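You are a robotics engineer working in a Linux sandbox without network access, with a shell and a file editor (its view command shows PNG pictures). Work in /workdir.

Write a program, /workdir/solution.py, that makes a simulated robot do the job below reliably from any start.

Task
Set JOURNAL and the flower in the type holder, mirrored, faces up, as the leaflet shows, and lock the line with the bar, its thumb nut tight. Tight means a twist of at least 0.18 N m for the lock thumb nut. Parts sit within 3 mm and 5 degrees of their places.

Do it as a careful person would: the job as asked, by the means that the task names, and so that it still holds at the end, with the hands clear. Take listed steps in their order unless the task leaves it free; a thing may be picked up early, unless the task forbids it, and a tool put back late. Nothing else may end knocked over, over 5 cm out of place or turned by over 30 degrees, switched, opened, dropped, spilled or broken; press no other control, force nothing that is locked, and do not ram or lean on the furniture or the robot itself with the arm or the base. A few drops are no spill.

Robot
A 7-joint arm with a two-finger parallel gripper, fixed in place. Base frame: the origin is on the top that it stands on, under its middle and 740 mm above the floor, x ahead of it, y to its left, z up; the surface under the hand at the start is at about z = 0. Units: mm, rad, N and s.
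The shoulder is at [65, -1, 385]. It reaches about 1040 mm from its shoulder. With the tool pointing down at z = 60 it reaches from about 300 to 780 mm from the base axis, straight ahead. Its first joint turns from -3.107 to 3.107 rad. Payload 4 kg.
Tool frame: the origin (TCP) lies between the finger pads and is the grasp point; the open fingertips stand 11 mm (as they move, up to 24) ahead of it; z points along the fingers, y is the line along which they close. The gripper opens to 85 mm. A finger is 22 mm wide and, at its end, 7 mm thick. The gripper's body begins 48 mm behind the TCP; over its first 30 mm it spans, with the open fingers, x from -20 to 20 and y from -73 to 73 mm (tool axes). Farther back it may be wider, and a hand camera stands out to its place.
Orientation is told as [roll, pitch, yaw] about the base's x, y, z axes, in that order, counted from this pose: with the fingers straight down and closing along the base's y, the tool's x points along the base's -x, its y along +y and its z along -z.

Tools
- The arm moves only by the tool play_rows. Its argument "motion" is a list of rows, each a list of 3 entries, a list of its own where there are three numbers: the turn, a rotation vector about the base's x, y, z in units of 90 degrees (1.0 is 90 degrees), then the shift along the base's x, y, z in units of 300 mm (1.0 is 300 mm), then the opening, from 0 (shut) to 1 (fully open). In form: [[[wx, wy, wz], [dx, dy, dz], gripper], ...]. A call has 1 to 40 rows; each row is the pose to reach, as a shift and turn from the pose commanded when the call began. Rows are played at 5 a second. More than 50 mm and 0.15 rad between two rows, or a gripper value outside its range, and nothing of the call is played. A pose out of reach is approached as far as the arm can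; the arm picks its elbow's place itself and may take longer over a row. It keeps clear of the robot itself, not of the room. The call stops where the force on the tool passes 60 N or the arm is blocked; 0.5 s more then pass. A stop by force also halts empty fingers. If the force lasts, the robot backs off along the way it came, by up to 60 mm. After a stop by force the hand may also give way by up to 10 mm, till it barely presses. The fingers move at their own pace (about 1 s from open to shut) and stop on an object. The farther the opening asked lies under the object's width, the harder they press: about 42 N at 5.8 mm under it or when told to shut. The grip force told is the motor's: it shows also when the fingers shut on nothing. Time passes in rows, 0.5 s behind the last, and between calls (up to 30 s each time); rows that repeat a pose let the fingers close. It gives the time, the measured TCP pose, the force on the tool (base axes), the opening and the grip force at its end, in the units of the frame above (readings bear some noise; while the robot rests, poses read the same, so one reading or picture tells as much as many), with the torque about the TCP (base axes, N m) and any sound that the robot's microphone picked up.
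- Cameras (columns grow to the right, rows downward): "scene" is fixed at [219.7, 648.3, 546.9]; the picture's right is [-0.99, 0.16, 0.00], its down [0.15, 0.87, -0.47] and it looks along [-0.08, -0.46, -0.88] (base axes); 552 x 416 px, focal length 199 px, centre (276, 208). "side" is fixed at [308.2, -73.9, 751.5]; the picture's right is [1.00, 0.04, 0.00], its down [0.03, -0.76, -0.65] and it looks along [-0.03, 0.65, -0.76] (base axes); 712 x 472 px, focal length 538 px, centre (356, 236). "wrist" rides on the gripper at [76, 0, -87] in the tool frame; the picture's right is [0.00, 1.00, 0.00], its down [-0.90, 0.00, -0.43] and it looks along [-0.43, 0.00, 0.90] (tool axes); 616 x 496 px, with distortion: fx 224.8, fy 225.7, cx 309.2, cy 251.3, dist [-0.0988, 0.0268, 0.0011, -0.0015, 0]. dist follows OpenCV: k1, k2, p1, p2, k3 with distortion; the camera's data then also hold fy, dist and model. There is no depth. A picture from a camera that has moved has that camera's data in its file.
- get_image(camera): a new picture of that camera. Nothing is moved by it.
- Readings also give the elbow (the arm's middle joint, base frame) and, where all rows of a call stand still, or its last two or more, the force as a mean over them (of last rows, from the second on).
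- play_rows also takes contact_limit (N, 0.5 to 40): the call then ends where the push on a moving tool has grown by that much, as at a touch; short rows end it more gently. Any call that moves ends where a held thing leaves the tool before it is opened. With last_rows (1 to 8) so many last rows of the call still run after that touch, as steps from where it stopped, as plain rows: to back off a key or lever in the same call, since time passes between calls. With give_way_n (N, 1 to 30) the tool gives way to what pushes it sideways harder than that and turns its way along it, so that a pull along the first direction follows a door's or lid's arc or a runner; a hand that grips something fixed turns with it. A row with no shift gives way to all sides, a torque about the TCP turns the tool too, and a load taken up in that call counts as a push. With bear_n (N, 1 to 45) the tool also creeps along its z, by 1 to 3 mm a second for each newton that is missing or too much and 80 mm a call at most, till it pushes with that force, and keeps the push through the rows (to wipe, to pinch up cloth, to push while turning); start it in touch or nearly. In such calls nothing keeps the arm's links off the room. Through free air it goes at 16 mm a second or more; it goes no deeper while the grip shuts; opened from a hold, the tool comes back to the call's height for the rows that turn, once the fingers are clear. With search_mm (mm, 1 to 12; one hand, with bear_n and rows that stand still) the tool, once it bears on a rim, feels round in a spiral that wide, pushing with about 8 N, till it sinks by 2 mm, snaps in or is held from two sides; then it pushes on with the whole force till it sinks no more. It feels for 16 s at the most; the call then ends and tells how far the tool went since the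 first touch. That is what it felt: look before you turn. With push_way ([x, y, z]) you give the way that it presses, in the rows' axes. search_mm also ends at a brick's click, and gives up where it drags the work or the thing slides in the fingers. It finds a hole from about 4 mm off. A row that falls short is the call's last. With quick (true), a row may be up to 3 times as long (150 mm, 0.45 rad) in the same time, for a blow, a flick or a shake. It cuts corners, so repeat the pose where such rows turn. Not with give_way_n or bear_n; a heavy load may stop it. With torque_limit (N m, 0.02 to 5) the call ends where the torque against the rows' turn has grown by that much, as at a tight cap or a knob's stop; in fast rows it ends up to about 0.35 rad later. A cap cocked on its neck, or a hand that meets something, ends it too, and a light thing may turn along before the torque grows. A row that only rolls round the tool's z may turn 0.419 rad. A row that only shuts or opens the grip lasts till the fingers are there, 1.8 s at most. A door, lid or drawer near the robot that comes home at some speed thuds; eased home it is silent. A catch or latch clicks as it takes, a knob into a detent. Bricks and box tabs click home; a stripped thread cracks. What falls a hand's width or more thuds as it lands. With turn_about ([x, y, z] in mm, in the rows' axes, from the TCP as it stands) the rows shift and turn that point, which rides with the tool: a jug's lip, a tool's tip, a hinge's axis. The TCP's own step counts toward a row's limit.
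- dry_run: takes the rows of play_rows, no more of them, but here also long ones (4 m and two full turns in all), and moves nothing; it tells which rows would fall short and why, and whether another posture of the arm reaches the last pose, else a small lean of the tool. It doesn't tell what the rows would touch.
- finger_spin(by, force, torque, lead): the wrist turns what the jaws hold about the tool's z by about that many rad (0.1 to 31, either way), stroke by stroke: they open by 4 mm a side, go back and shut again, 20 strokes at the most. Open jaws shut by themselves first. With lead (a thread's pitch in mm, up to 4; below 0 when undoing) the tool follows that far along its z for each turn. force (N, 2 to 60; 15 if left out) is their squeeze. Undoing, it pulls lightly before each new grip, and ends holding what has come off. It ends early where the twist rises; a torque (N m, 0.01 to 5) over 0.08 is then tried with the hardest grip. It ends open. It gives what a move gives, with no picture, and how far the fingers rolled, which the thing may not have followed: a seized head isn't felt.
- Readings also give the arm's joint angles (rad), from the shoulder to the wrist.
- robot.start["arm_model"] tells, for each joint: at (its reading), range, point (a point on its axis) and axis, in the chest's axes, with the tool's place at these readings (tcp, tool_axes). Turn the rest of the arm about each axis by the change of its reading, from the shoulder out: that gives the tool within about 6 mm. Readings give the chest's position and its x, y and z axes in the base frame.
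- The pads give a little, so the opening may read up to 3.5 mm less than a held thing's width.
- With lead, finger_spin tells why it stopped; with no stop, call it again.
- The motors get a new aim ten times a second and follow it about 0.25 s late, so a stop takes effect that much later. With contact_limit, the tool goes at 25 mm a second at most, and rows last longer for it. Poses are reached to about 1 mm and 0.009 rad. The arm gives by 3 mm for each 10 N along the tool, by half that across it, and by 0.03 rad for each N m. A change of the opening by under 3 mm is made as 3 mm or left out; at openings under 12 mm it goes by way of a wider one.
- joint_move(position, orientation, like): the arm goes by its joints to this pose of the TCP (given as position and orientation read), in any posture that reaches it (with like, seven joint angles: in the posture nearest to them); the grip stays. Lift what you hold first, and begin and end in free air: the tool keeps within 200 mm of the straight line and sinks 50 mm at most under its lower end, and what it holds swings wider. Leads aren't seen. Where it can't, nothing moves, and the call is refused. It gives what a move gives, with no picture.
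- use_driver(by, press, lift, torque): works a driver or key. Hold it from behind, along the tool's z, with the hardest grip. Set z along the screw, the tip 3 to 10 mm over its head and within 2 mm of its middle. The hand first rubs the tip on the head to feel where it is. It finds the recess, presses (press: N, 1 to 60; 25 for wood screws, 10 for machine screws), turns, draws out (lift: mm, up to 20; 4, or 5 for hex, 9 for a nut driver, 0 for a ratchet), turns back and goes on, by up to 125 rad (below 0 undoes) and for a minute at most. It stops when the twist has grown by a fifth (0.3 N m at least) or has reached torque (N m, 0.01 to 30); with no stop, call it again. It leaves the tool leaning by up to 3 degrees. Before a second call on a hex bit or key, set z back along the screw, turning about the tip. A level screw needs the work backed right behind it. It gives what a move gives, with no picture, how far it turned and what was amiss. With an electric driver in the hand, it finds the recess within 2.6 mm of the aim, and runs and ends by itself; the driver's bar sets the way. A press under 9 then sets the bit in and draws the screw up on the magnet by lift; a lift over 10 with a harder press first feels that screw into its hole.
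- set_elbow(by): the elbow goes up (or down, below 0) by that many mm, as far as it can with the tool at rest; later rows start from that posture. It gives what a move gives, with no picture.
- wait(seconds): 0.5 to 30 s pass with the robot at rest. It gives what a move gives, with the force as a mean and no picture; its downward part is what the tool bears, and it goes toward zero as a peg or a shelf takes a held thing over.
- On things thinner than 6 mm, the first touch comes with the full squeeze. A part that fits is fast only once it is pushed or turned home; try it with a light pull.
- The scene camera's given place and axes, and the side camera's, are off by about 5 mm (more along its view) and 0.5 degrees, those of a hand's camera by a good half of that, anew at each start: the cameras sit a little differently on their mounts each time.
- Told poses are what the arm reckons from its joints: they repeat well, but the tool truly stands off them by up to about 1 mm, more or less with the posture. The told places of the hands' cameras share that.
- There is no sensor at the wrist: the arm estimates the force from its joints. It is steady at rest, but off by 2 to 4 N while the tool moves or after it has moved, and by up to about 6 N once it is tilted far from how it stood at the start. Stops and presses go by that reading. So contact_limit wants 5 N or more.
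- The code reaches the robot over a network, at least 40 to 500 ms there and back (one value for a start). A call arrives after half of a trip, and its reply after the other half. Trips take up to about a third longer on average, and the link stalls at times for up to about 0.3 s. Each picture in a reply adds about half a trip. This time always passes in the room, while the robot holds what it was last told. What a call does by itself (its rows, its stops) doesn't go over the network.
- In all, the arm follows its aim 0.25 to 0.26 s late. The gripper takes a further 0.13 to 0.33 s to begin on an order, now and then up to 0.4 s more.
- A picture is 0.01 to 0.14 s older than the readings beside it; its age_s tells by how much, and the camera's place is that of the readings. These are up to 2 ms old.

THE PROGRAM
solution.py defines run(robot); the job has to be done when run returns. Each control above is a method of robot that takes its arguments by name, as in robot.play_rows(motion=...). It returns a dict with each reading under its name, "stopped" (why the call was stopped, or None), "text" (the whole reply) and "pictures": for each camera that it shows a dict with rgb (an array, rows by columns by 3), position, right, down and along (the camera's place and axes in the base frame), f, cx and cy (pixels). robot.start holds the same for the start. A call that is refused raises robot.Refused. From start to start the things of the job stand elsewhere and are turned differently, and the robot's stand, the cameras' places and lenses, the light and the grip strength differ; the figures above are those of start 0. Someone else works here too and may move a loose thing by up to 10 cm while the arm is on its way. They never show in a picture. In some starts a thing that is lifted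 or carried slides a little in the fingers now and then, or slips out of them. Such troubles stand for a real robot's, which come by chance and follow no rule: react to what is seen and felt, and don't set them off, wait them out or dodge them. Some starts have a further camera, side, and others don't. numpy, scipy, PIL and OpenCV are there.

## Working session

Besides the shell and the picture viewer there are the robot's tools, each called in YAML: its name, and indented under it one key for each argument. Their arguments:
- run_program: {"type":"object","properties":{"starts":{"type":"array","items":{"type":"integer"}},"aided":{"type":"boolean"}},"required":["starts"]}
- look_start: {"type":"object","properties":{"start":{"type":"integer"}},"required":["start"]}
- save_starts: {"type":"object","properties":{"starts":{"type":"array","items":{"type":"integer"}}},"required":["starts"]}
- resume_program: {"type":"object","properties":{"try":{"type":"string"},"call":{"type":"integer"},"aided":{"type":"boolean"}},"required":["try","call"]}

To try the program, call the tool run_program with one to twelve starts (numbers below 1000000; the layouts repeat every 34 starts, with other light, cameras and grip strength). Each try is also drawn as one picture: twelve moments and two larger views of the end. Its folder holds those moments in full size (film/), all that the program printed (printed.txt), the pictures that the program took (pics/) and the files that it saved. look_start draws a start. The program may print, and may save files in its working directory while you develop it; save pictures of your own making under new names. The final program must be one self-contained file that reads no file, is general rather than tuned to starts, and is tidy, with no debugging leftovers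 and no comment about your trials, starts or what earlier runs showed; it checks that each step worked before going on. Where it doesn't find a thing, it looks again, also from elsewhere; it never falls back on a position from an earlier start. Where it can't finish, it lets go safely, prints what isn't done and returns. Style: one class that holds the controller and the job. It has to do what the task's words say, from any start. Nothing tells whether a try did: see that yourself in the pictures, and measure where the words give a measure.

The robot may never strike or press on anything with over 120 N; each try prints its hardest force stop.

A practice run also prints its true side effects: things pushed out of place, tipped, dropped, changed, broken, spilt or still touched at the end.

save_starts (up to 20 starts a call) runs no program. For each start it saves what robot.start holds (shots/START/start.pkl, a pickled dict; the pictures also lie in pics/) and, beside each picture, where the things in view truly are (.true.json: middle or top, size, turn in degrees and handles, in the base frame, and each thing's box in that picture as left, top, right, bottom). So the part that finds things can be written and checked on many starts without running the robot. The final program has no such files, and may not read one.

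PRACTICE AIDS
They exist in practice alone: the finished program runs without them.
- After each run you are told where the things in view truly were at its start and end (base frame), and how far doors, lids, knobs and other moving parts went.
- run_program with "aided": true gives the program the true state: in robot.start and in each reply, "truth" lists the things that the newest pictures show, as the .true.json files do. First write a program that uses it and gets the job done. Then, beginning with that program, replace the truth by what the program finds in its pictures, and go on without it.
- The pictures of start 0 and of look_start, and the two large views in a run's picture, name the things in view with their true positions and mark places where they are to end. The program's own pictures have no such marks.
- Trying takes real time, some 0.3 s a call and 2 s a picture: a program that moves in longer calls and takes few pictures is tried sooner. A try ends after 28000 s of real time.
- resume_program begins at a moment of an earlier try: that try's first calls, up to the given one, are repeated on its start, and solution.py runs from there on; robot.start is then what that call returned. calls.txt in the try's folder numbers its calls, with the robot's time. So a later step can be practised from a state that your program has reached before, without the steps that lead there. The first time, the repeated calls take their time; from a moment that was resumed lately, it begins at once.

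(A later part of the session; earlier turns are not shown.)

```bash
cd /workdir && wc -l core.py core_v4.py && sed -n 1,420p core.py
```

```text
  1192 core.py
  1144 core_v4.py
  2336 total
"""Sets JOURNAL and the flower in the type holder and locks the line with the bar and its thumb nut."""
from collections import Counter
from contextlib import suppress
from itertools import product
from types import SimpleNamespace as Record

import cv2
import numpy as np
from scipy.ndimage import binary_opening, distance_transform_edt, map_coordinates, maximum_filter
from scipy.optimize import least_squares
from scipy.spatial.transform import Rotation

# ---------------------------------------------------------------- poses (4 x 4, mm)


def wrap(angle):
    return (angle + np.pi) % (2 * np.pi) - np.pi


def pose(at=(0, 0, 0), turn=(0, 0, 0)):
    result = np.eye(4)
    result[:3, :3], result[:3, 3] = Rotation.from_rotvec(turn).as_matrix(), at
    return result


def shift(x=0.0, y=0.0, z=0.0):
    return pose((x, y, z))


def upright(at, yaw):
    return pose(at, (0, 0, yaw))


def hand(at, yaw, lean=0.0):
    """The tool, fingers down, its camera on the side yaw, the fingers leaning toward that side."""
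    return upright(at, yaw) @ pose(turn=(0, -lean, 0)) @ pose(turn=(np.pi, 0, 0))


def apply(frame, points):
    return np.asarray(points, float) @ frame[:3, :3].T + frame[:3, 3]


def turn_of(frame):
    return Rotation.from_matrix(frame[:3, :3]).as_rotvec()


def yaw_of(frame):
    return np.arctan2(frame[1, 0], frame[0, 0])


def distance(a, b):
    return np.linalg.norm((a - b)[:3, 3])


def raised(frame, by):
    return shift(z=by) @ frame


def blend(a, b, share):
    result = pose(turn=share * turn_of(b @ inv(a))) @ a
    result[:3, 3] = a[:3, 3] + share * (b - a)[:3, 3]
    return result


inv = np.linalg.inv
SHOULDER = np.array([60.0, 0.0, 385.0])
UPPER_ARM, FOREARM, WRIST_BEHIND_TCP = 420.8, 314.5, 309.5


def bearing(point):
    return np.arctan2(point[1] - SHOULDER[1], point[0] - SHOULDER[0])


def wrist_twist(tool):
    """About the angle of the last joint with the elbow up."""
    return wrap(yaw_of(tool) - bearing(apply(tool, (0, 0, -WRIST_BEHIND_TCP))))


def stretch(tool):
    return np.linalg.norm(apply(tool, (0, 0, -WRIST_BEHIND_TCP)) - SHOULDER)


def wrist_bend(tool):
    """About the angle between the forearm and the tool with the elbow up."""
    wrist, far = apply(tool, (0, 0, -WRIST_BEHIND_TCP)), stretch(tool)
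    rise = np.arcsin((wrist - SHOULDER)[2] / far) - np.arccos(np.clip((far ** 2 + FOREARM ** 2 - UPPER_ARM ** 2) / (2 * far * FOREARM), -1, 1))
    return np.arccos(tool[:3, 2] @ (np.cos(rise) * np.cos(bearing(wrist)), np.cos(rise) * np.sin(bearing(wrist)), np.sin(rise)))


def strain(tool):
    """A cost that grows toward the ends of the arm's reach, with room to lift, and of the last joints' ranges."""
    twist, bend, far = abs(wrist_twist(tool)), wrist_bend(tool), stretch(tool)
    near = min(far, stretch(raised(tool, 80)))
    return 0.04 * twist ** 2 + 0.05 * max(0, far - 712, 280 - near) + 3 * max(0, bend - 1.6) + 10 * (twist > 2.75 or near < 250 or far > 730)


# ---------------------------------------------------------------- the things, in their own frames


def box(x, y, z):
    return np.array([[a, b, c] for a in x for b in y for c in z], float)


def block(length, width, height, margin=0):
    x, y = length / 2 + margin, width / 2 + margin
    return box((-x, x), (-y, y), (0, height))


def ring(radius, z, x=0.0, y=0.0, count=24):
    t = np.arange(count) * 2 * np.pi / count
    return np.c_[x + radius * np.cos(t), y + radius * np.sin(t), np.full(count, z)]


def arc(radius, x, y, first, last):
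    return [(x + radius * np.cos(t), y + radius * np.sin(t)) for t in np.radians(np.linspace(first, last, 13))]


def type_shape(width, lines=(), dots=()):
    body = block(width, 17, 23)
    gold = [np.vstack([ring(1.4, 23, *a, 8), ring(1.4, 23, *b, 8)]) for line in lines for a, b in zip(line, line[1:])]
    gold += [ring(radius, 23, x, y) for radius, x, y in dots]
    blobs = [(body, BRASS), (body[1::2], FACE)] + [(points, GOLD) for points in gold]
    return Record(size=(width, 17, 23), half=(width / 2 + 1, 9.5), level=23, weights=(0.5, 0.5, 6), blobs=blobs)


def fallen_shape(size, colour, weights, on_side=False):
    """A part that has fallen over; a type on its side has its face toward +x."""
    return Record(size=size, half=(size[0] / 2 + 14, size[1] / 2 + 7), level=size[2], weights=weights, on_side=on_side,
                  blobs=[(block(*size), colour)])


def face(shape, weights):
    return Record(half=(shape.size[0] / 2 - 0.3, 8.2), level=shape.level, weights=weights, blobs=shape.blobs)


def hole(radius, level):
    return Record(half=(radius + 4.4, radius + 3.6), level=level, weights=(0, 0, 1), blobs=[(ring(radius, level), (0, 0, -0.2))])


# Pictures are compared in tints: log red/green, log green/blue and a little log brightness, against the background's.
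TINT = np.array([[1, -1, 0], [0, 1, -1], [0, 0.15, 0]], np.float32).T
WOOD, STEEL, LABEL, NAVY = (0.22, 0.08, -0.17), (-0.06, -0.15, -0.07), (0.02, 0, -0.02), (-0.22, -0.42, -0.17)
BEECH, BRASS, FACE, GOLD = (0.14, 0.1, -0.04), (0.25, 0.48, -0.11), (-0.11, -0.18, -0.11), (-0.05, 0.33, 0.08)

# The holder's x runs from the stud to the closed end; the label lies on its -y side.
HOLDER = Record(half=(128, 44), level=28, weights=(1, 1, 1), blobs=[
    (box((-119.5, 119.5), (-34.6, 34.6), (0, 28)), WOOD), (box((26, 100.3), (-31.2, -18.9), (28,)), LABEL),
    (box((-94.2, -30.3), (-15, 15), (28, 43)), STEEL), (box((-30.3, 103.2), (-15, 15), (28, 50)), STEEL)])
CASE = Record(half=(112, 95), level=11, weights=(1, 0, 0), blobs=[(box((-100, 100), (-82.5, 82.5), (0, 11)), BEECH)])
SHAPES = {
    "J": type_shape(11.1, [[(-2.55, 5.6)] + arc(3, 0.45, -2.6, 180, 360)]),
    "O": type_shape(16.4, [arc(5.7, 0, 0, 0, 180), arc(5.7, 0, 0, 180, 360)]),
    "U": type_shape(15, [[(-5, 5.7)] + arc(5, 0, -0.9, 180, 360) + [(5, 5.7)]]),
    "R": type_shape(14, [[(4.3, -5.7), (4.3, 5.5)] + arc(3, -1.3, 2.5, 90, 270) + [(4.3, -0.5)], [(-0.5, -0.5), (-4.3, -6)]]),
    "N": type_shape(15.7, [[(-5.3, 5.7), (-5.3, -5.7), (5.3, 5.7), (5.3, -5.7)]]),
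    "A": type_shape(17.3, [[(-6.3, -5.9), (0, 5.5), (6.3, -5.9)], [(-4.4, -2.6), (4.4, -2.6)]]),
    "L": type_shape(12, [[(2.6, 5.7), (2.6, -5.7), (-4.1, -5.7)]]),
    "flower": type_shape(19, dots=[(1.75, 0, 0)] + [(2.25, x, y) for x, y, _ in ring(4.9, 0, count=6)]),
    "D": type_shape(14, [[(4.4, -5.7), (4.4, 5.7)] + arc(5.7, 0.7, 0, 90, 270) + [(4.4, -5.7)]]),
    "E": type_shape(13, [[(-3.7, 5.7), (3.7, 5.7), (3.7, -5.7), (-3.7, -5.7)], [(-2.5, 0), (3.7, 0)]]),
    "T": type_shape(13, [[(-4.6, 5.7), (4.6, 5.7)], [(0, 5.7), (0, -5.7)]]),
    "bar": Record(size=(59.5, 16.6, 9), half=(37, 15), level=9, weights=(1, 1, 0.5), blobs=[
        (box((-29.75, 29.75), (-8.3, 8.3), (0, 9)), NAVY), (ring(3.3, 9, -10), (-0.05, -0.15, -0.25))]),
    "nut": Record(size=(24.5, 24.5, 12), half=(19, 19), level=12, weights=(1, 1, 0.4), blobs=[
        (ring(12.25, 12), (-0.04, -0.14, -0.03)), (ring(3.1, 12), (-0.01, -0.05, -0.22))]),
}
LINE = ["J", "O", "U", "R", "N", "A", "L", "flower"]
SPARES = ["D", "E", "T"]
TYPES = LINE + SPARES
# Fallen things go by their kind and size; which letter a fallen type bears is seen once it stands again.
FALLEN = {("type", size): fallen_shape(size, BRASS, (0, 1, 0.7), size[2] < 23)
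          for width in (15, 11, 13, 17, 19) for size in ((21, 17, width), (21, width, 17), (width, 17, 23))}
FALLEN["bar", (9, 59.5, 16.6)] = fallen_shape((9, 59.5, 16.6), NAVY, (1, 1, 0.5))
ASKEW, NUT_ON_RIM, NUT_OVERTURNED = ("type", (17, 17, 23)), ("nut", (12, 24.5, 24.5)), ("overturned nut", (24.5, 24.5, 12))
FALLEN.update({name: fallen_shape(name[1], STEEL, (1, 1, 0.4), name == NUT_OVERTURNED) for name in (NUT_ON_RIM, NUT_OVERTURNED)})
SHAPES.update(FALLEN)
# How parts look between the fingers, and in the channel, where their outlines are lost.
IN_HAND = {name: face(SHAPES[name], (0, 1, 1.5)) for name in LINE}
IN_HAND.update(bar=hole(3.3, 9), nut=hole(3.1, 12))
FACES = {name: face(SHAPES[name], (0.5, 0.5, 6)) for name in TYPES}
SYMMETRY = {"O": np.pi / 2, "N": np.pi, "flower": np.pi}
FLOOR, STUD, STUD_TOP = 40, -70.2, 60
BAR_HOLE = shift(-10)
SEATS = {name: shift(x, 0, FLOOR) for name, x in zip(LINE + ["bar"], (87.1, 73.3, 57.4, 42.8, 27.7, 10.9, -3.9, -19.5, STUD + 9.9))}
SEATS["nut"] = shift(STUD, 0, FLOOR + 9)
HOLDER_BOXES = [(0, 0, (239, 69.2, 28)), (36.5, 0, (133.6, 30, 50)), (-62.2, 0, (64, 30, 43)), (STUD, 0, (6, 6, STUD_TOP))]
CASE_BOXES = [(0, 0, (200, 165, 5)), (97, 0, (6, 165, 11)), (-97, 0, (6, 165, 11)), (0, 79.5, (200, 6, 11)), (0, -79.5, (200, 6, 11))]
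ROBOT_BASE = (shift(12.5, 45), (205, 350, 100))
MAP_REACH, MAP_STEP = 1000, 5
CLEARANCE = 10
HOVER = shift(-25, 0, -75)

# ---------------------------------------------------------------- grasps


def tip_reach(opening):
    return np.interp(opening, (0, 25, 35, 60, 85), (24, 23.6, 22.8, 18.6, 11))


def hand_points(opening):
    """Points all over the outside of the hand, in the tool's frame."""
    y, tip, across = opening / 2, tip_reach(opening), np.linspace(-11, 11, 5)
    fingers = [box(across, (y, y + 4, y + 7), (tip,)), box(across, (y, y + 13), tip - np.array([9, 18, 27])),
               box((-15, 0, 15), (y + 20,), (tip - 35,)), box((-18, 0, 18), (min(y + 32, 70), min(y + 43, 73)), (tip - 50, tip - 75))]
    fingers = np.vstack(fingers)
    camera, wrist = box((-55, -20, 40, 70, 100), (-40, 0, 40), (-82, -125)), [ring(50, z, count=8) for z in (-190, -260, -340)]
    return np.vstack([fingers, fingers * [1, -1, 1], camera, *wrist])


def overhang(name, tool):
    """How far the fingers stand out beyond the face of a type that is to meet its neighbour."""
    return apply(tool, box((-11, 11), (0,), (12, 24)))[:, 0].max() - SHAPES[name].size[0] / 2


def plain_grasps(name):
    """Ways to take a part, in its own frame; with those that fit it can go straight to its seat."""
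    length, width, tall = SHAPES[name].size
    height = 12.5 if name in TYPES else 4 if name == "bar" else max(3, tall - 17)
    for turn in degrees(0, 345, 15) if name == "nut" else degrees(0, 270, 90):
        lengthwise = name != "nut" and abs(np.sin(turn)) > 0.5
        span = length if lengthwise else width
        for lean in 0.05 * np.arange(-14, 15):
            tool, slight = hand((0, 0, 0), 0, lean), abs(lean) < 0.16
            tips = apply(tool, box((-11, 11), (0,), (tip_reach(span),)))
            low = tips[tips[:, 2].argmin()]
            x = -tips[:, 0].mean() if slight else -low[0] - 4 * np.sign(lean)
            tool = upright((0, 0, 0), turn) @ shift(x, 0, height - low[2]) @ tool
            if name == "bar" and not lengthwise:
                tool = BAR_HOLE @ tool
            if slight and not lengthwise and name in LINE[1:]:
                tool = shift(-overhang(name, tool) - 1) @ tool
            fits = not lengthwise and {"bar": slight, "nut": lean == 0}.get(name, name not in FALLEN)
            yield Record(tool=tool, cost=2 * abs(lean), span=span, opening=span + 16, fits=fits, rough=False, tipped=np.eye(4))


def rough_grasps(name):
    """Ways to get any hold of a part that lies against something, so as to put it down in the open."""
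    length, width, tall = SHAPES[name].size
    for turn, side, height in product(degrees(0, 345, 15), (0, 7, -7), (3, 11.5)):
        span = length * abs(np.sin(turn)) + width * abs(np.cos(turn))
        if height < tall - 1 and span < 30:
            tool = hand((0, 0, height), turn) @ shift(side, 0, -tip_reach(span))
            cost = 1.2 + 0.05 * abs(side) + 0.5 * abs(np.sin(2 * turn)) + 2 / (tall - height)
            yield Record(tool=tool, cost=cost, span=span, opening=span + 22, fits=False, rough=True, tipped=np.eye(4))


def righting_grasps(name):
    """Ways to take a fallen part and tip it over its -x edge, with the fingertips off the table before and after."""
    shape = FALLEN[name]
    length, width, tall = shape.size
    angle, ways = (np.pi / 2, [(np.pi, 0.92, 0), (0, -0.65, 0)]) if shape.on_side else (0.92, [(0, 0, 0)])
    if name == NUT_OVERTURNED:
        ways = [(np.pi, 1.05, spin) for spin in degrees(0, 330, 30)]
    for turn, lean, spin in ways:
        z = 2.5 + 11 * np.sin(abs(lean)) if lean else tall / 2 - 4
        x = (2.5 + 11 * np.sin(angle - abs(lean)) - z * np.cos(angle)) / np.sin(angle) - length / 2
        spun = upright((0, 0, 0), spin)
        yield Record(tool=spun @ hand((x, 0, z), turn, lean) @ shift(z=-tip_reach(width)), cost=0, span=width, opening=width + 16,
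                     fits=True, rough=False, tipped=pose((-length / 2, 0, 0), (0, -angle, 0)) @ shift(length / 2) @ inv(spun))


def grasps(name):
    return [*plain_grasps(name), *rough_grasps(name), *(righting_grasps(name) if name in FALLEN else ())]


# ---------------------------------------------------------------- pictures


def project(view, points, camera=None):
    q = apply(inv(view.camera if camera is None else camera), points)
    depth = np.maximum(q[..., 2], 0.42 * np.linalg.norm(q, axis=-1))
    x, y = q[..., 0] / depth, q[..., 1] / depth
    k1, k2, p1, p2, k3 = view.dist
    r = x * x + y * y
    gain = 1 + r * (k1 + r * (k2 + r * k3))
    bent = [x * gain + 2 * p1 * x * y + p2 * (r + 2 * x * x), y * gain + p1 * (r + 2 * y * y) + 2 * p2 * x * y]
    return np.stack(bent, -1) * view.focal + view.centre


def clear_of_hand(view, pixels):
    u, v = pixels[..., 0], pixels[..., 1]
    return (u > 2) & (u < 613) & (v > 3) & (v < view.last_row + 0.4 * np.maximum(abs(u - 309) - 90, 0))


def flatten(view, image, plane, half, step):
    """Resamples an image onto the x-y plane of a frame; also tells which cells the camera sees."""
    x, y = np.meshgrid(*(np.arange(-round(h / step), round(h / step) + 1) * step for h in half))
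    pixels = project(view, apply(plane, np.stack([x, y, 0 * x], -1))).astype(np.float32)
    return cv2.remap(image, pixels, None, cv2.INTER_CUBIC, borderMode=cv2.BORDER_REPLICATE), clear_of_hand(view, pixels)


def render(shape, eye, step):
    """How a shape, seen from the point eye, should look in the plane at its level."""
    size = np.round(np.array(shape.half) / step).astype(int)
    pattern = np.zeros((3 * (2 * size[1] + 1), 3 * (2 * size[0] + 1), 3), np.float32)
    for points, colour in shape.blobs:
        flat = eye[:2] + (points[:, :2] - eye[:2]) * ((shape.level - eye[2]) / (points[:, 2:] - eye[2]))
        corners = np.round(16 * (3 * (flat / step + size) + 1)).astype(np.int32)
        cv2.fillConvexPoly(pattern, cv2.convexHull(corners), colour, shift=4)
    return cv2.GaussianBlur(pattern, (0, 0), 2.5)[1::3, 1::3] * np.float32(shape.weights)


def softened(view, shape, near, step):
    pixel = distance(view.camera, near) / view.focal[0]
    return cv2.GaussianBlur(view.tint, (0, 0), max(0.3, 0.4 * step / pixel)) * np.float32(shape.weights)


def match(view, shape, near, reach, step, turns, count=1):
    """The best poses of a shape within reach of the pose near, turned about its z by one of the turns."""
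    image, found = softened(view, shape, near, step), []
    for turn in turns:
        frame = near @ pose(turn=(0, 0, turn))
        pattern = render(shape, (inv(frame) @ view.camera)[:3, 3], step)
        flat, seen = flatten(view, image, frame @ shift(z=shape.level), np.array(shape.half) + reach, step)
        score = cv2.matchTemplate(flat, pattern, cv2.TM_CCOEFF_NORMED)
        h, w = pattern.shape[0] // 2, pattern.shape[1] // 2
        score[cv2.blur(seen.astype(np.float32), pattern.shape[1::-1])[h:-h, w:-w] < 0.9] = -1
        for _ in range(count):
            r, c = np.unravel_index(score.argmax(), score.shape)
            found.append(Record(score=score[r, c], pose=frame @ shift((c - score.shape[1] // 2) * step, (r - score.shape[0] // 2) * step)))
            cv2.circle(score, (int(c), int(r)), min(h, w) * 2, -1, -1)
    best = []
    for f in sorted(found, key=lambda f: -f.score):
        if len(best) < count and all(distance(f.pose, b.pose) > 2 * min(shape.half) for b in best):
            best.append(f)
    return best


def refine(views, shape, near, freedom, step=0.5):
    """Polishes a match; freedom tells by how much it may shift (mm) and turn (rad) about the middle of its top."""
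    freedom = np.array(freedom, float)
    free, top = freedom > 0, near @ shift(z=shape.level)
    images = [softened(view, shape, near, step) for view in views]

    def unit(image):
        image = (image - image.mean((0, 1))).ravel().astype(float)
        return image / (np.linalg.norm(image) + 1e-9)

    def plane(x):
        change = np.zeros(6)
        change[free] = x * freedom[free]
        return top @ pose(change[:3], change[3:])

    def residuals(x):
        return np.concatenate([unit(flatten(view, image, plane(x), shape.half, step)[0]) - pattern
                               for view, image, pattern in zip(views, images, patterns)] + [0.02 * x])

    def slopes(x):
        return np.array([residuals(x + e) - residuals(x - e) for e in 0.03 * np.eye(len(x))]).T / 0.06

    x = np.zeros(free.sum())
    for _ in range(2):
        patterns = [unit(render(shape, (inv(plane(x)) @ view.camera)[:3, 3] + (0, 0, shape.level), step)) for view in views]
        fit = least_squares(residuals, x, slopes, max_nfev=12, xtol=1e-3, ftol=1e-4)
        x = fit.x
    return Record(score=1 - fit.cost / len(views), pose=plane(x) @ shift(z=-shape.level))


def degrees(first, last, step):
    return np.radians(np.arange(first, last + step / 2, step))


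def spot_holder(view):
    below = shift(*view.camera[:2, 3])
    turns = np.r_[degrees(-8, 8, 2), degrees(172, 188, 2)]
    found = [match(view, HOLDER, f.pose, 40, 2.5, turns)[0] for f in match(view, HOLDER, below, 500, 7, degrees(0, 175, 7.5), 3)]
    return max(found, key=lambda f: f.score * (250 < np.linalg.norm(f.pose[:2, 3]) < 800))


def brass_spots(view, near, reach, table):
    """Places on the table, round the point near, above which brass shows."""
    flat, seen = flatten(view, view.tint[..., 1], shift(*near[:2, 3], 22), (reach, reach), 2)
    brass = cv2.GaussianBlur(flat, (0, 0), 2) - table[1]
    peaks = np.argwhere((brass == maximum_filter(brass, 9)) & (brass > 0.2) & seen)
    return [shift(*(near[:2, 3] + 2 * peak[::-1] - reach)) for peak in peaks]


def read_types(view, spots):
    """The types that stand at these spots: name and pose."""
    found = []
    for spot in spots:
        guesses = [(name, match(view, SHAPES[name], spot, 15, 0.9, degrees(0, 345, 15))[0]) for name in TYPES]
        for name, guess in sorted(guesses, key=lambda g: -g[1].score)[:3]:
            f = refine([view], SHAPES[name], guess.pose, (3, 3, 0, 0, 0, 0.3), 0.8)
            found.append(((f.score + refine([view], FACES[name], f.pose, (1, 1, 0, 0, 0, 0.1), 0.8).score) / 2, name, f.pose))
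    types = {}
    for score, name, place in sorted(found, key=lambda f: -f[0]):
        if score > 0.7 and name not in types and all(distance(place, other) > 10 for other in types.values()):
            types[name] = place
    return types


def face_to_front(views, shape, place, table):
    """The pose of a type on its side, turned so that the less brassy of its ends lies toward +x."""
    length, width, tall = shape.size

    def brassiness(way):
        end = way @ pose((length / 2, 0, tall / 2), (0, np.pi / 2, 0))
        view = max(views, key=lambda v: (inv(end) @ v.camera)[2, 3])
        if (inv(end) @ view.camera)[2, 3] < 60:
            return 0.42
        tints = flatten(view, view.tint, end, (tall / 2 - 2, width / 2 - 2), 0.5)[0] - table
        return np.percentile(tints @ (1, 0.5, 0), 35)

    return min((place, place @ upright((0, 0, 0), np.pi)), key=brassiness)


def stands_out(view, shape, place, table):
    """Whether the middle of a shape at that place differs from the table in tint as it should."""
    top = flatten(view, view.tint[..., 1], place @ shift(z=shape.level), (5, 5), 1)[0]
    return (np.median(top) - table[1]) / shape.blobs[0][1][1] > 0.55


def holder_edges():
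    """Points, outward normals and the sign of the change in brightness: the top's outline, the label, the screws."""
    points, normals, signs = [], [], []
    for (x0, x1), (y0, y1), z, sign in (((-119.55, 119.55), (-34.6, 34.6), 27.5, 1), ((26, 100.3), (-31.2, -18.9), 28.1, -1)):
        corners = np.array([[x0, y0, z], [x1, y0, z], [x1, y1, z], [x0, y1, z]])
        for a, b in zip(corners, np.roll(corners, -1, 0)):
            length = np.linalg.norm(b - a)
```

```bash
cd /workdir && sed -n 420,800p core.py
```

```text
            length = np.linalg.norm(b - a)
            count = int(1.3 * np.sqrt(length))
            points.append(a + np.outer(np.linspace(3, length - 3, count), (b - a) / length))
            normals.append(np.tile(np.cross(b - a, (0, 0, 1)) / length, (count, 1)))
            signs += [sign] * count
    for x, y, z in box((-107.05, 107.05), (-25, 25), (29.2,)):
        points.append(ring(3.76, z, x, y, 12))
        normals.append(ring(1, 0, count=12))
        signs += [0] * 12
    return np.vstack(points), np.vstack(normals), np.array(signs)


def find_edges(view, camera, points, normals, signs, reach):
    """For each point the strongest edge within reach pixels along its normal: pixel, direction, whether there is one."""
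    pixels = project(view, points, camera)
    along = project(view, points + 0.1 * np.cross(normals, (0, 0, 1)), camera) - pixels
    across = along[:, ::-1] * [1, -1] / np.linalg.norm(along, axis=1, keepdims=True)
    across *= np.sign(((project(view, points + normals, camera) - pixels) * across).sum(1, keepdims=True))
    steps = np.arange(-reach - 0.5, reach + 0.51, 0.25)
    u, v = np.moveaxis(pixels[:, None] + steps[:, None] * across[:, None], -1, 0)
    image = cv2.GaussianBlur(view.rgb.astype(np.float32), (0, 0), 0.5)
    profile = np.stack([map_coordinates(image[..., k], [v, u], order=3) for k in range(3)], -1)
    change, steps = profile[:, 4:] - profile[:, :-4], steps[2:-2]
    slope = np.linalg.norm(change, axis=-1) * (change[..., 1] * signs[:, None] >= 0)
    peaks = slope[:, 1:-1] * (slope[:, 1:-1] >= slope[:, :-2]) * (slope[:, 1:-1] > slope[:, 2:])
    best = (peaks * np.exp(-(steps[1:-1] / reach) ** 2)).argmax(1)
    a, b, c = (slope[np.arange(len(points)), best + k] for k in range(3))
    offset = steps[best + 1] + 0.125 * (a - c) / np.minimum(a - 2 * b + c, -1e-6)
    return pixels + offset[:, None] * across, across, clear_of_hand(view, pixels) & (peaks.max(1) > 12)


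def fit_holder(views, holder):
    """Fits the holder's pose and the error of the camera's mount to the holder's edges in views from above."""
    points, normals, signs = holder_edges()
    spread = np.r_[20, 20, 0.5, 0.1, [5] * 3, [0.008] * 3, ([0.4] * 3 + [0.001] * 3) * len(views)]

    def unpack(x):
        x = x * spread
        mount = pose(x[4:7], x[7:10])
        return holder @ upright(x[:3], x[3]), mount, [v.told @ mount @ pose(e[:3], e[3:]) for v, e in zip(views, x[10:].reshape(-1, 6))]

    def misses(x):
        frame, _, cameras = unpack(x)
        return np.concatenate([((project(v, apply(frame, points[ok]), camera) - pixels[ok]) * across[ok]).sum(1)
                               for v, camera, (pixels, across, ok) in zip(views, cameras, edges)])

    def residuals(x):
        r = misses(x) / (0.15 * reach)
        return np.r_[np.sign(r) * np.sqrt(2 * np.log1p(r * r / 2)), x]

    x = np.zeros(len(spread))
    for reach in (18, 9, 4, 2.5, 1.5):
        frame, _, cameras = unpack(x)
        edges = [find_edges(v, camera, apply(frame, points), normals @ frame[:3, :3].T, signs, reach) for v, camera in zip(views, cameras)]
        for _, _, ok in edges:
            ok &= (signs > 0) | (reach < 5)
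        x = least_squares(residuals, x, max_nfev=10).x
    frame, mount, _ = unpack(x)
    return frame, mount, (abs(misses(x)) < 0.6).sum() / (len(views) * len(points))


class Failure(Exception):
    """The job cannot go on."""


class Slip(Exception):
    """The part has left the fingers."""


class Blocked(Exception):
    """The held part could not be taken where it was meant to go."""


class Typesetter:
    def __init__(self, robot):
        self.robot = robot
        self.reading = robot.start
        self.tool = self.measured()
        self.grip = 1.0
        self.mount_error = np.eye(4)
        self.mount = np.eye(4)
        self.pictures = 0
        self.holder = self.case = self.held = None
        self.places = {}  # where each part was last seen
        self.homes = {}  # where each type was first seen
        self.done = set()  # the parts seen in their seats
        self.lost = None  # near where something has to be looked for
        self.dismissed = []  # places where a closer look found nothing to take
        self.doubted = []  # places where a close look did not show the part that was expected
        self.failed = []  # poses of the tool at which a grasp has failed
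        self.line_checked = True
        self.toppled = False  # whether a type has been stood up again: an O may then stand crosswise
        self.tries = Counter()  # how often each part has been handled
        self.bare = np.zeros((2 * MAP_REACH // MAP_STEP + 1,) * 2, bool)
        self.seen = self.bare.copy()

    # ------------------------------------------------------------ moving and looking

    def measured(self):
        turn = Rotation.from_euler("xyz", self.reading["orientation"]).as_rotvec()
        return pose(self.reading["position"], turn) @ pose(turn=(0, np.pi, 0))

    def rows(self, poses, grip):
        return [[list(turn_of(p @ inv(self.tool)) / (np.pi / 2)), list((p - self.tool)[:3, 3] / 300), grip] for p in poses]

    def path(self, goals, step):
        """Poses from the tool through the goals; the hand turns the way that keeps the last joint off its ends."""
        poses, start, joint = [], self.tool, self.reading["joint angles"][6]
        for goal in goals:
            swing = wrist_twist(goal) - joint - wrap(wrist_twist(start) - joint)
            spin = swing + wrap(yaw_of(goal) - yaw_of(start) - swing)
            unspun = goal.copy()
            unspun[:3, :3] = (upright((0, 0, 0), -spin) @ goal)[:3, :3]
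            angle = np.hypot(spin, np.linalg.norm(turn_of(unspun @ inv(start))))
            count = int(max(distance(goal, start) / step, angle / 0.135)) + 1
            for share in np.arange(1, count + 1) / count:
                p = blend(start, unspun, share)
                p[:3, :3] = (upright((0, 0, 0), share * spin) @ p)[:3, :3]
                poses.append(p)
            start, joint = goal, wrist_twist(goal)
        return poses

    def play(self, poses, **options):
        """One call of rows; tells whether it ran to its end."""
        self.reading = self.robot.play_rows(motion=self.rows(poses, self.grip), **options)
        stopped = self.reading["stopped"] or "out of reach" in self.reading["text"]
        self.tool = self.measured() if stopped else poses[-1]
        if self.held is not None and self.reading["opening"] < self.span - 5:
            raise Slip
        return not stopped

    def move(self, *goals, step=45, grip=None, **options):
        """Moves through the goals and tells whether the tool got there."""
        self.grip = self.grip if grip is None else grip
        poses = self.path(goals, step) + [goals[-1]]
        return all(self.play(poses[first:first + 40], **options) for first in range(0, len(poses), 40))

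    def go(self, *goals, **options):
        """A move through free air; where the elbow meets the robot's own stand, it is swung aside."""
        for _ in range(3):
            if self.move(*goals, **options) or distance(self.tool, goals[-1]) < 2:
                self.tool = blend(self.tool, self.measured(), 0.25)
                return True
            if "robot's body" not in self.reading["text"]:
                break
            self.reading = self.robot.set_elbow(by=-30)
            self.tool = self.measured()
            goals = goals[int(np.argmin([distance(g, self.tool) for g in goals])):]
        return False

    def travel(self, goal, **options):
        """Takes the empty hand to a pose, over whatever stands on the way."""
        lift = 0
        if self.holder is not None:
            needed, load = self.headroom(None, 280), hand_points(85 * self.grip)
            lift = max(needed(tool, load) for tool in self.path([goal], 10))
        while lift > 0 and not all(255 < stretch(p) < 728 and p[2, 3] < 300 for p in (raised(self.tool, lift), raised(goal, lift))):
            lift -= 10
        return self.go(*[raised(self.tool, lift), raised(goal, lift)] * int(lift > 0), goal, **options)

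    def unwind(self):
        """Takes the arm back to its usual posture, elbow up, where leaning or work near the base has twisted it out of that."""
        def twisted():
            return abs(wrap(self.reading["joint angles"][6] - wrist_twist(self.tool))) > 1.2

        side = bearing(self.holder[:3, 3])
        at = apply(upright(SHOULDER * [1, 1, 0], side), (340, 0, 320))
        if twisted():
            self.travel(hand(at, side + wrist_twist(self.tool)))
        if twisted() and self.tool[2, 3] > 300:
            with suppress(self.robot.Refused):
                self.reading = self.robot.joint_move(position=list(at), orientation=[0, 0, wrap(side + np.pi)], like=[side, 0, 0, 2, 0, 1, 0])
                self.tool = self.measured()

    def feel(self, goal, step=3):
        """A slow move that ends at a touch; tells whether there was one."""
        return not self.move(goal, step=step, contact_limit=6.5)

        self.move(self.tool, grip=min(opening / 85, 1))

    def reachable(self, *goals):
        poses = self.path(goals, 60)
        return "every row is in reach" in self.robot.dry_run(motion=self.rows(poses[::-(len(poses) // 40 + 1)][::-1], self.grip))["text"]

    def look(self, between_fingers=False):
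        picture = self.robot.get_image(camera="wrist")["pictures"]["wrist"]
        axes = Rotation.from_matrix(np.array([picture[k] for k in ("right", "down", "along")]).T)
        told = pose(picture["position"], axes.as_rotvec())
        self.pictures += 1
        self.mount = blend(self.mount, inv(self.measured()) @ told, 1 / self.pictures)
        return Record(rgb=picture["rgb"], tint=np.log(picture["rgb"].astype(np.float32) + 12) @ TINT, told=told,
                      camera=told @ self.mount_error, tool=told @ inv(self.mount), last_row=400 if between_fingers else 272, dist=picture["dist"],
                      focal=np.array([picture["f"], picture["fy"]]), centre=np.array([picture["cx"], picture["cy"]]))

    def over(self, point, height, yaw=None, ahead=76):
        """A pose at that height with the point in front of the fingers, leaning as far as the arm's reach needs."""
        yaw = bearing(point) if yaw is None else yaw
        for lean in sorted(np.arange(-0.7, 0.71, 0.05), key=abs):
            tool = hand(point, yaw, lean) @ shift(-ahead, 0, -height)
            if 275 < stretch(tool) < 715:
                return tool
        return hand(point, yaw) @ shift(-ahead, 0, -height)

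    # ------------------------------------------------------------ the holder

    def locate_holder(self):
        """Looks round from close to the base, clear of the walls, then measures the holder and the camera's mount."""
        side = bearing(self.tool[:3, 3])
        joint = self.reading["joint angles"][6]
        self.travel(upright(self.tool[:3, 3], -np.sign(joint)) @ pose(turn=turn_of(self.tool)))
        for swing, yaw in ((0, 0), (0, 0.9), (0, -0.9), (-0.5, -0.9), (0.5, 0.9), (-1.0, -0.9), (1.0, 0.9)):
            at = apply(upright(SHOULDER * [1, 1, 0], side + swing), (340, 0, 320))
            self.travel(hand(at, side + swing + yaw, 0.2))
            found = spot_holder(self.look())
            if found.score > 0.72 and self.measure_holder(found.pose):
                return
        raise Failure("the type holder was not found")

    def measure_holder(self, holder):
        yaw = yaw_of(holder)
        yaw += np.pi * (abs(wrap(yaw - bearing(holder[:3, 3]))) > 1.7)
        twist = wrap(yaw - bearing(holder[:3, 3]))
        self.travel(hand(holder[:3, 3], yaw) @ shift(-50, 0, -300))
        overview = self.look()
        found = spot_holder(overview)
        if found.score < 0.75 or distance(found.pose, holder) > 40:
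            return False
        holder, views = match(overview, HOLDER, found.pose, 6, 1.2, degrees(-2, 2, 0.5))[0].pose, []
        for turn, back, height in ((0, 55, 190), (1.5, 76, 140), (1.5, 76, 110), (-1.5, 76, 110)):
            turn = np.clip(turn, -2.2 - twist, 2.2 - twist)
            self.travel(hand(apply(holder, (0, -8, 0)), yaw + turn) @ shift(-back, 0, -height))
            views.append(self.look())
        holder, mount_error, agreement = fit_holder(views, holder)
        if agreement < 0.7:
            return False
        self.holder, self.mount_error, self.work_yaw = holder, mount_error, yaw
        overview.camera = overview.told @ mount_error
        beside = flatten(overview, overview.tint, holder, (160, 80), 5)[0]
        self.table = np.median(beside[np.r_[:5, -5:0]], (0, 1))
        self.map_table(overview)
        for name, turns in (("bar", degrees(0, 170, 10)), ("nut", [0])):
            found = match(overview, SHAPES[name], shift(*overview.camera[:2, 3]), 420, 2, turns)[0]
            if found.score > 0.82:
                self.note(name, found.pose)
        return True

    # ------------------------------------------------------------ what lies where

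    def in_channel(self, place, within=5):
        return all(abs((inv(self.holder) @ place)[:2, 3]) < (94, within))

    def level(self, place):
        """The height of what a thing at that place stands on."""
        if all(abs((inv(self.holder) @ place)[:2, 3]) < (119.5, 34.6)):
            return self.holder[2, 3] + (FLOOR if self.in_channel(place, 14) else 28)
        return 5 * (self.case is not None and all(abs((inv(self.case) @ place)[:2, 3]) < (100, 82.5)))

    def note(self, name, place):
        """Keeps a part's place; a type that looks the same when turned is taken to stand as it did, or as its neighbours do."""
        (x, y, z), yaw, level = place[:3, 3], yaw_of(place), self.level(place)
        if name in SYMMETRY:
            others = [self.places[n] for n in SPARES if n in self.places and not self.in_channel(place)]
            like = self.places.get(name, (others + [self.holder])[0])
            yaw += SYMMETRY[name] * np.round(wrap(yaw_of(like) - yaw) / SYMMETRY[name])
        self.places[name] = upright((x, y, z if z > level + 6 else level), yaw)

    def lose(self, name):
        self.lost = self.places.pop(name)
        self.done.discard(name)

    def seat(self, name):
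        return self.homes[name] if name in SPARES else self.holder @ SEATS[name]

    def seated(self, name, slack=1.0):
        """Whether a type is seen in its seat; the oftener it has been slid home, the more the doubt is on the picture."""
        off, slack = inv(self.seat(name)) @ self.places[name], max(slack, min(0.3 + 0.4 * self.tries[name], 1.9))
        if name in SPARES:
            return np.linalg.norm(off[:3, 3]) < 25 and abs(yaw_of(off)) < 0.35
        return np.linalg.norm(off[:3, 3]) < 1.2 * slack and abs(yaw_of(off)) < 0.07 * slack

    def map_table(self, view):
        """Notes where a view from high up shows bare table."""
        flat, seen = flatten(view, cv2.GaussianBlur(view.tint, (0, 0), 1.5), np.eye(4), (MAP_REACH,) * 2, MAP_STEP)
        self.seen |= seen
        self.bare |= binary_opening(seen & (abs(flat - self.table)[..., :2].max(-1) < 0.035), np.ones((5, 5)))

    def look_for_case(self):
        for turn in (0, 0.9, -0.9, 2, -2):
            centre = self.holder @ upright((0, 0, 0), turn) @ shift(250)
            toward = wrap(yaw_of(centre) - self.work_yaw)
            if abs(toward) < 1.5:
                self.travel(hand(apply(centre, (-150, 0, 290)), yaw_of(centre), 0.3))
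            else:
                self.travel(hand(apply(centre, (-150, 0, 290)), yaw_of(centre) + np.pi))
            view = self.look()
            self.map_table(view)
            found = match(view, CASE, centre @ shift(z=-centre[2, 3]), 250, 5, degrees(0, 175, 5))[0]
            if found.score > 0.64:
                if self.case is not None and distance(self.case, found.pose) > 20:
                    self.homes.clear()
                self.case = refine([view], CASE, found.pose, (5, 5, 0, 0, 0, 0.1), 2).pose
                return

    def footing(self, view, spot):
        """Where something stands that was seen as if it stood on the table at a spot."""
        higher = blend(spot, view.camera, 33 / view.camera[2, 3])
        spot = higher if self.level(higher) > 5 else spot
        return shift(*spot[:2, 3], self.level(spot))

    def in_the_open(self, spots):
        """Those spots that do not lie on some large unknown thing."""
        heights = self.unknown_heights()
        return [spot for spot in spots if heights[tuple(self.cells(spot[None, :2, 3])[0, ::-1])] < 65]

    def note_types(self, view, near, reach):
        """Notes the types that stand round a point and forgets those that have gone."""
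        spots = brass_spots(self.without(view, self.done & set(LINE)), near, reach, self.table)
        types = read_types(view, self.in_the_open(self.footing(view, spot) for spot in spots))
        for name in sorted(set(TYPES) - self.done | set(SPARES), key=lambda n: n in SYMMETRY):
            if name in types:
                self.note(name, types[name])
                self.homes.setdefault(name, self.places[name])
            elif name in self.places and distance(self.places[name], near) < reach - 10:
                if clear_of_hand(view, project(view, apply(self.places[name], block(20, 20, 23)))).all():
                    del self.places[name]
        self.done -= set(SPARES)
        self.done |= {name for name in SPARES if name in self.places and self.seated(name)}

    def without(self, view, names=None):
        """A view with these parts painted out, or else the standing types and all that is set."""
        tint = view.tint.copy()
        for name in set(self.done.union(TYPES) if names is None else names) & set(self.places):
            outline = project(view, apply(self.places[name], block(*SHAPES[name].size, 2)))
            cv2.fillConvexPoly(tint, cv2.convexHull(np.round(outline).astype(np.int32)), self.table.tolist())
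        return Record(**dict(vars(view), tint=tint))

    def suspects(self, view, names, near):
        """Spots in a view where one of these shapes may lie, the likeliest first."""
        view, found = self.without(view), []
        for name in names:
            for f in match(view, SHAPES[name], shift(*near[:2, 3]), 260, 1.5, [0] if name == "nut" else degrees(0, 165, 15), 3):
                if f.score > 0.6 and stands_out(view, SHAPES[name], f.pose, self.table):
                    found.append(f)
        return self.in_the_open(self.footing(view, f.pose) for f in sorted(found, key=lambda f: -f.score))

    def view_from(self, tools):
        """A view from the easiest of these poses, unless all are crowded or out of reach."""
        crowding = self.crowding(None)
        for cost, tool in sorted(((strain(tool) + 3 * crowding(tool, 85 * self.grip), tool) for tool in tools), key=lambda t: t[0]):
            if cost < 3 and self.reachable(tool) and self.travel(tool):
                return self.look()

    def inspect(self, names, spot):
        """Looks at a spot from above and from both ends of what lies there, and notes which of these shapes it is, if any."""
        above = self.view_from(self.over(spot[:3, 3], 105, bearing(spot[:3, 3]) + turn) for turn in degrees(-120, 120, 30))
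        if above is None:
            return False
        if names[0] in FALLEN:
            self.note_types(above, spot, 30)
            if any(distance(self.places[name], spot) < 14 for name in TYPES if name in self.places):
                return True
        plain = self.without(above)
        guesses = {name: match(plain, SHAPES[name], spot, 30, 1, [0] if name == "nut" else degrees(0, 170, 10))[0] for name in names}
        best = max(guesses.values(), key=lambda guess: guess.score)
        views, point = [above], (*best.pose[:2, 3], self.level(best.pose))
        for end in (1, -1) if best.score > 0.6 else ():
            views.append(self.view_from(self.over(point, 95, yaw_of(best.pose) + side * np.pi / 2, 60) @ shift(0, 135 * side * end) for side in (1, -1)))
        views = [view for view in views if view is not None]
        options, plain = [], [self.without(view) for view in views]
        for (name, guess), lift, turn in product(guesses.items(), (0, 14, 28) if point[2] > 5 else (0,), (0, np.pi) if "bar" in names else (0,)):
            near = upright((*guess.pose[:2, 3], point[2] + lift), yaw_of(guess.pose) + turn)
            options.append((refine(plain, SHAPES[name], near, (4, 4, 6 * (len(views) > 1), 0, 0, 0.3), 0.8), name))
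        found, name = max(options, key=lambda option: option[0].score)
        if found.score < 0.66 or not -8 < found.pose[2, 3] < (70 if point[2] > 5 else 25):
            return False
        on_side = name in FALLEN and FALLEN[name].on_side
        self.note(name, face_to_front(views, SHAPES[name], found.pose, self.table) if on_side else found.pose)
        return True

    def lookouts(self, name, lost):
```

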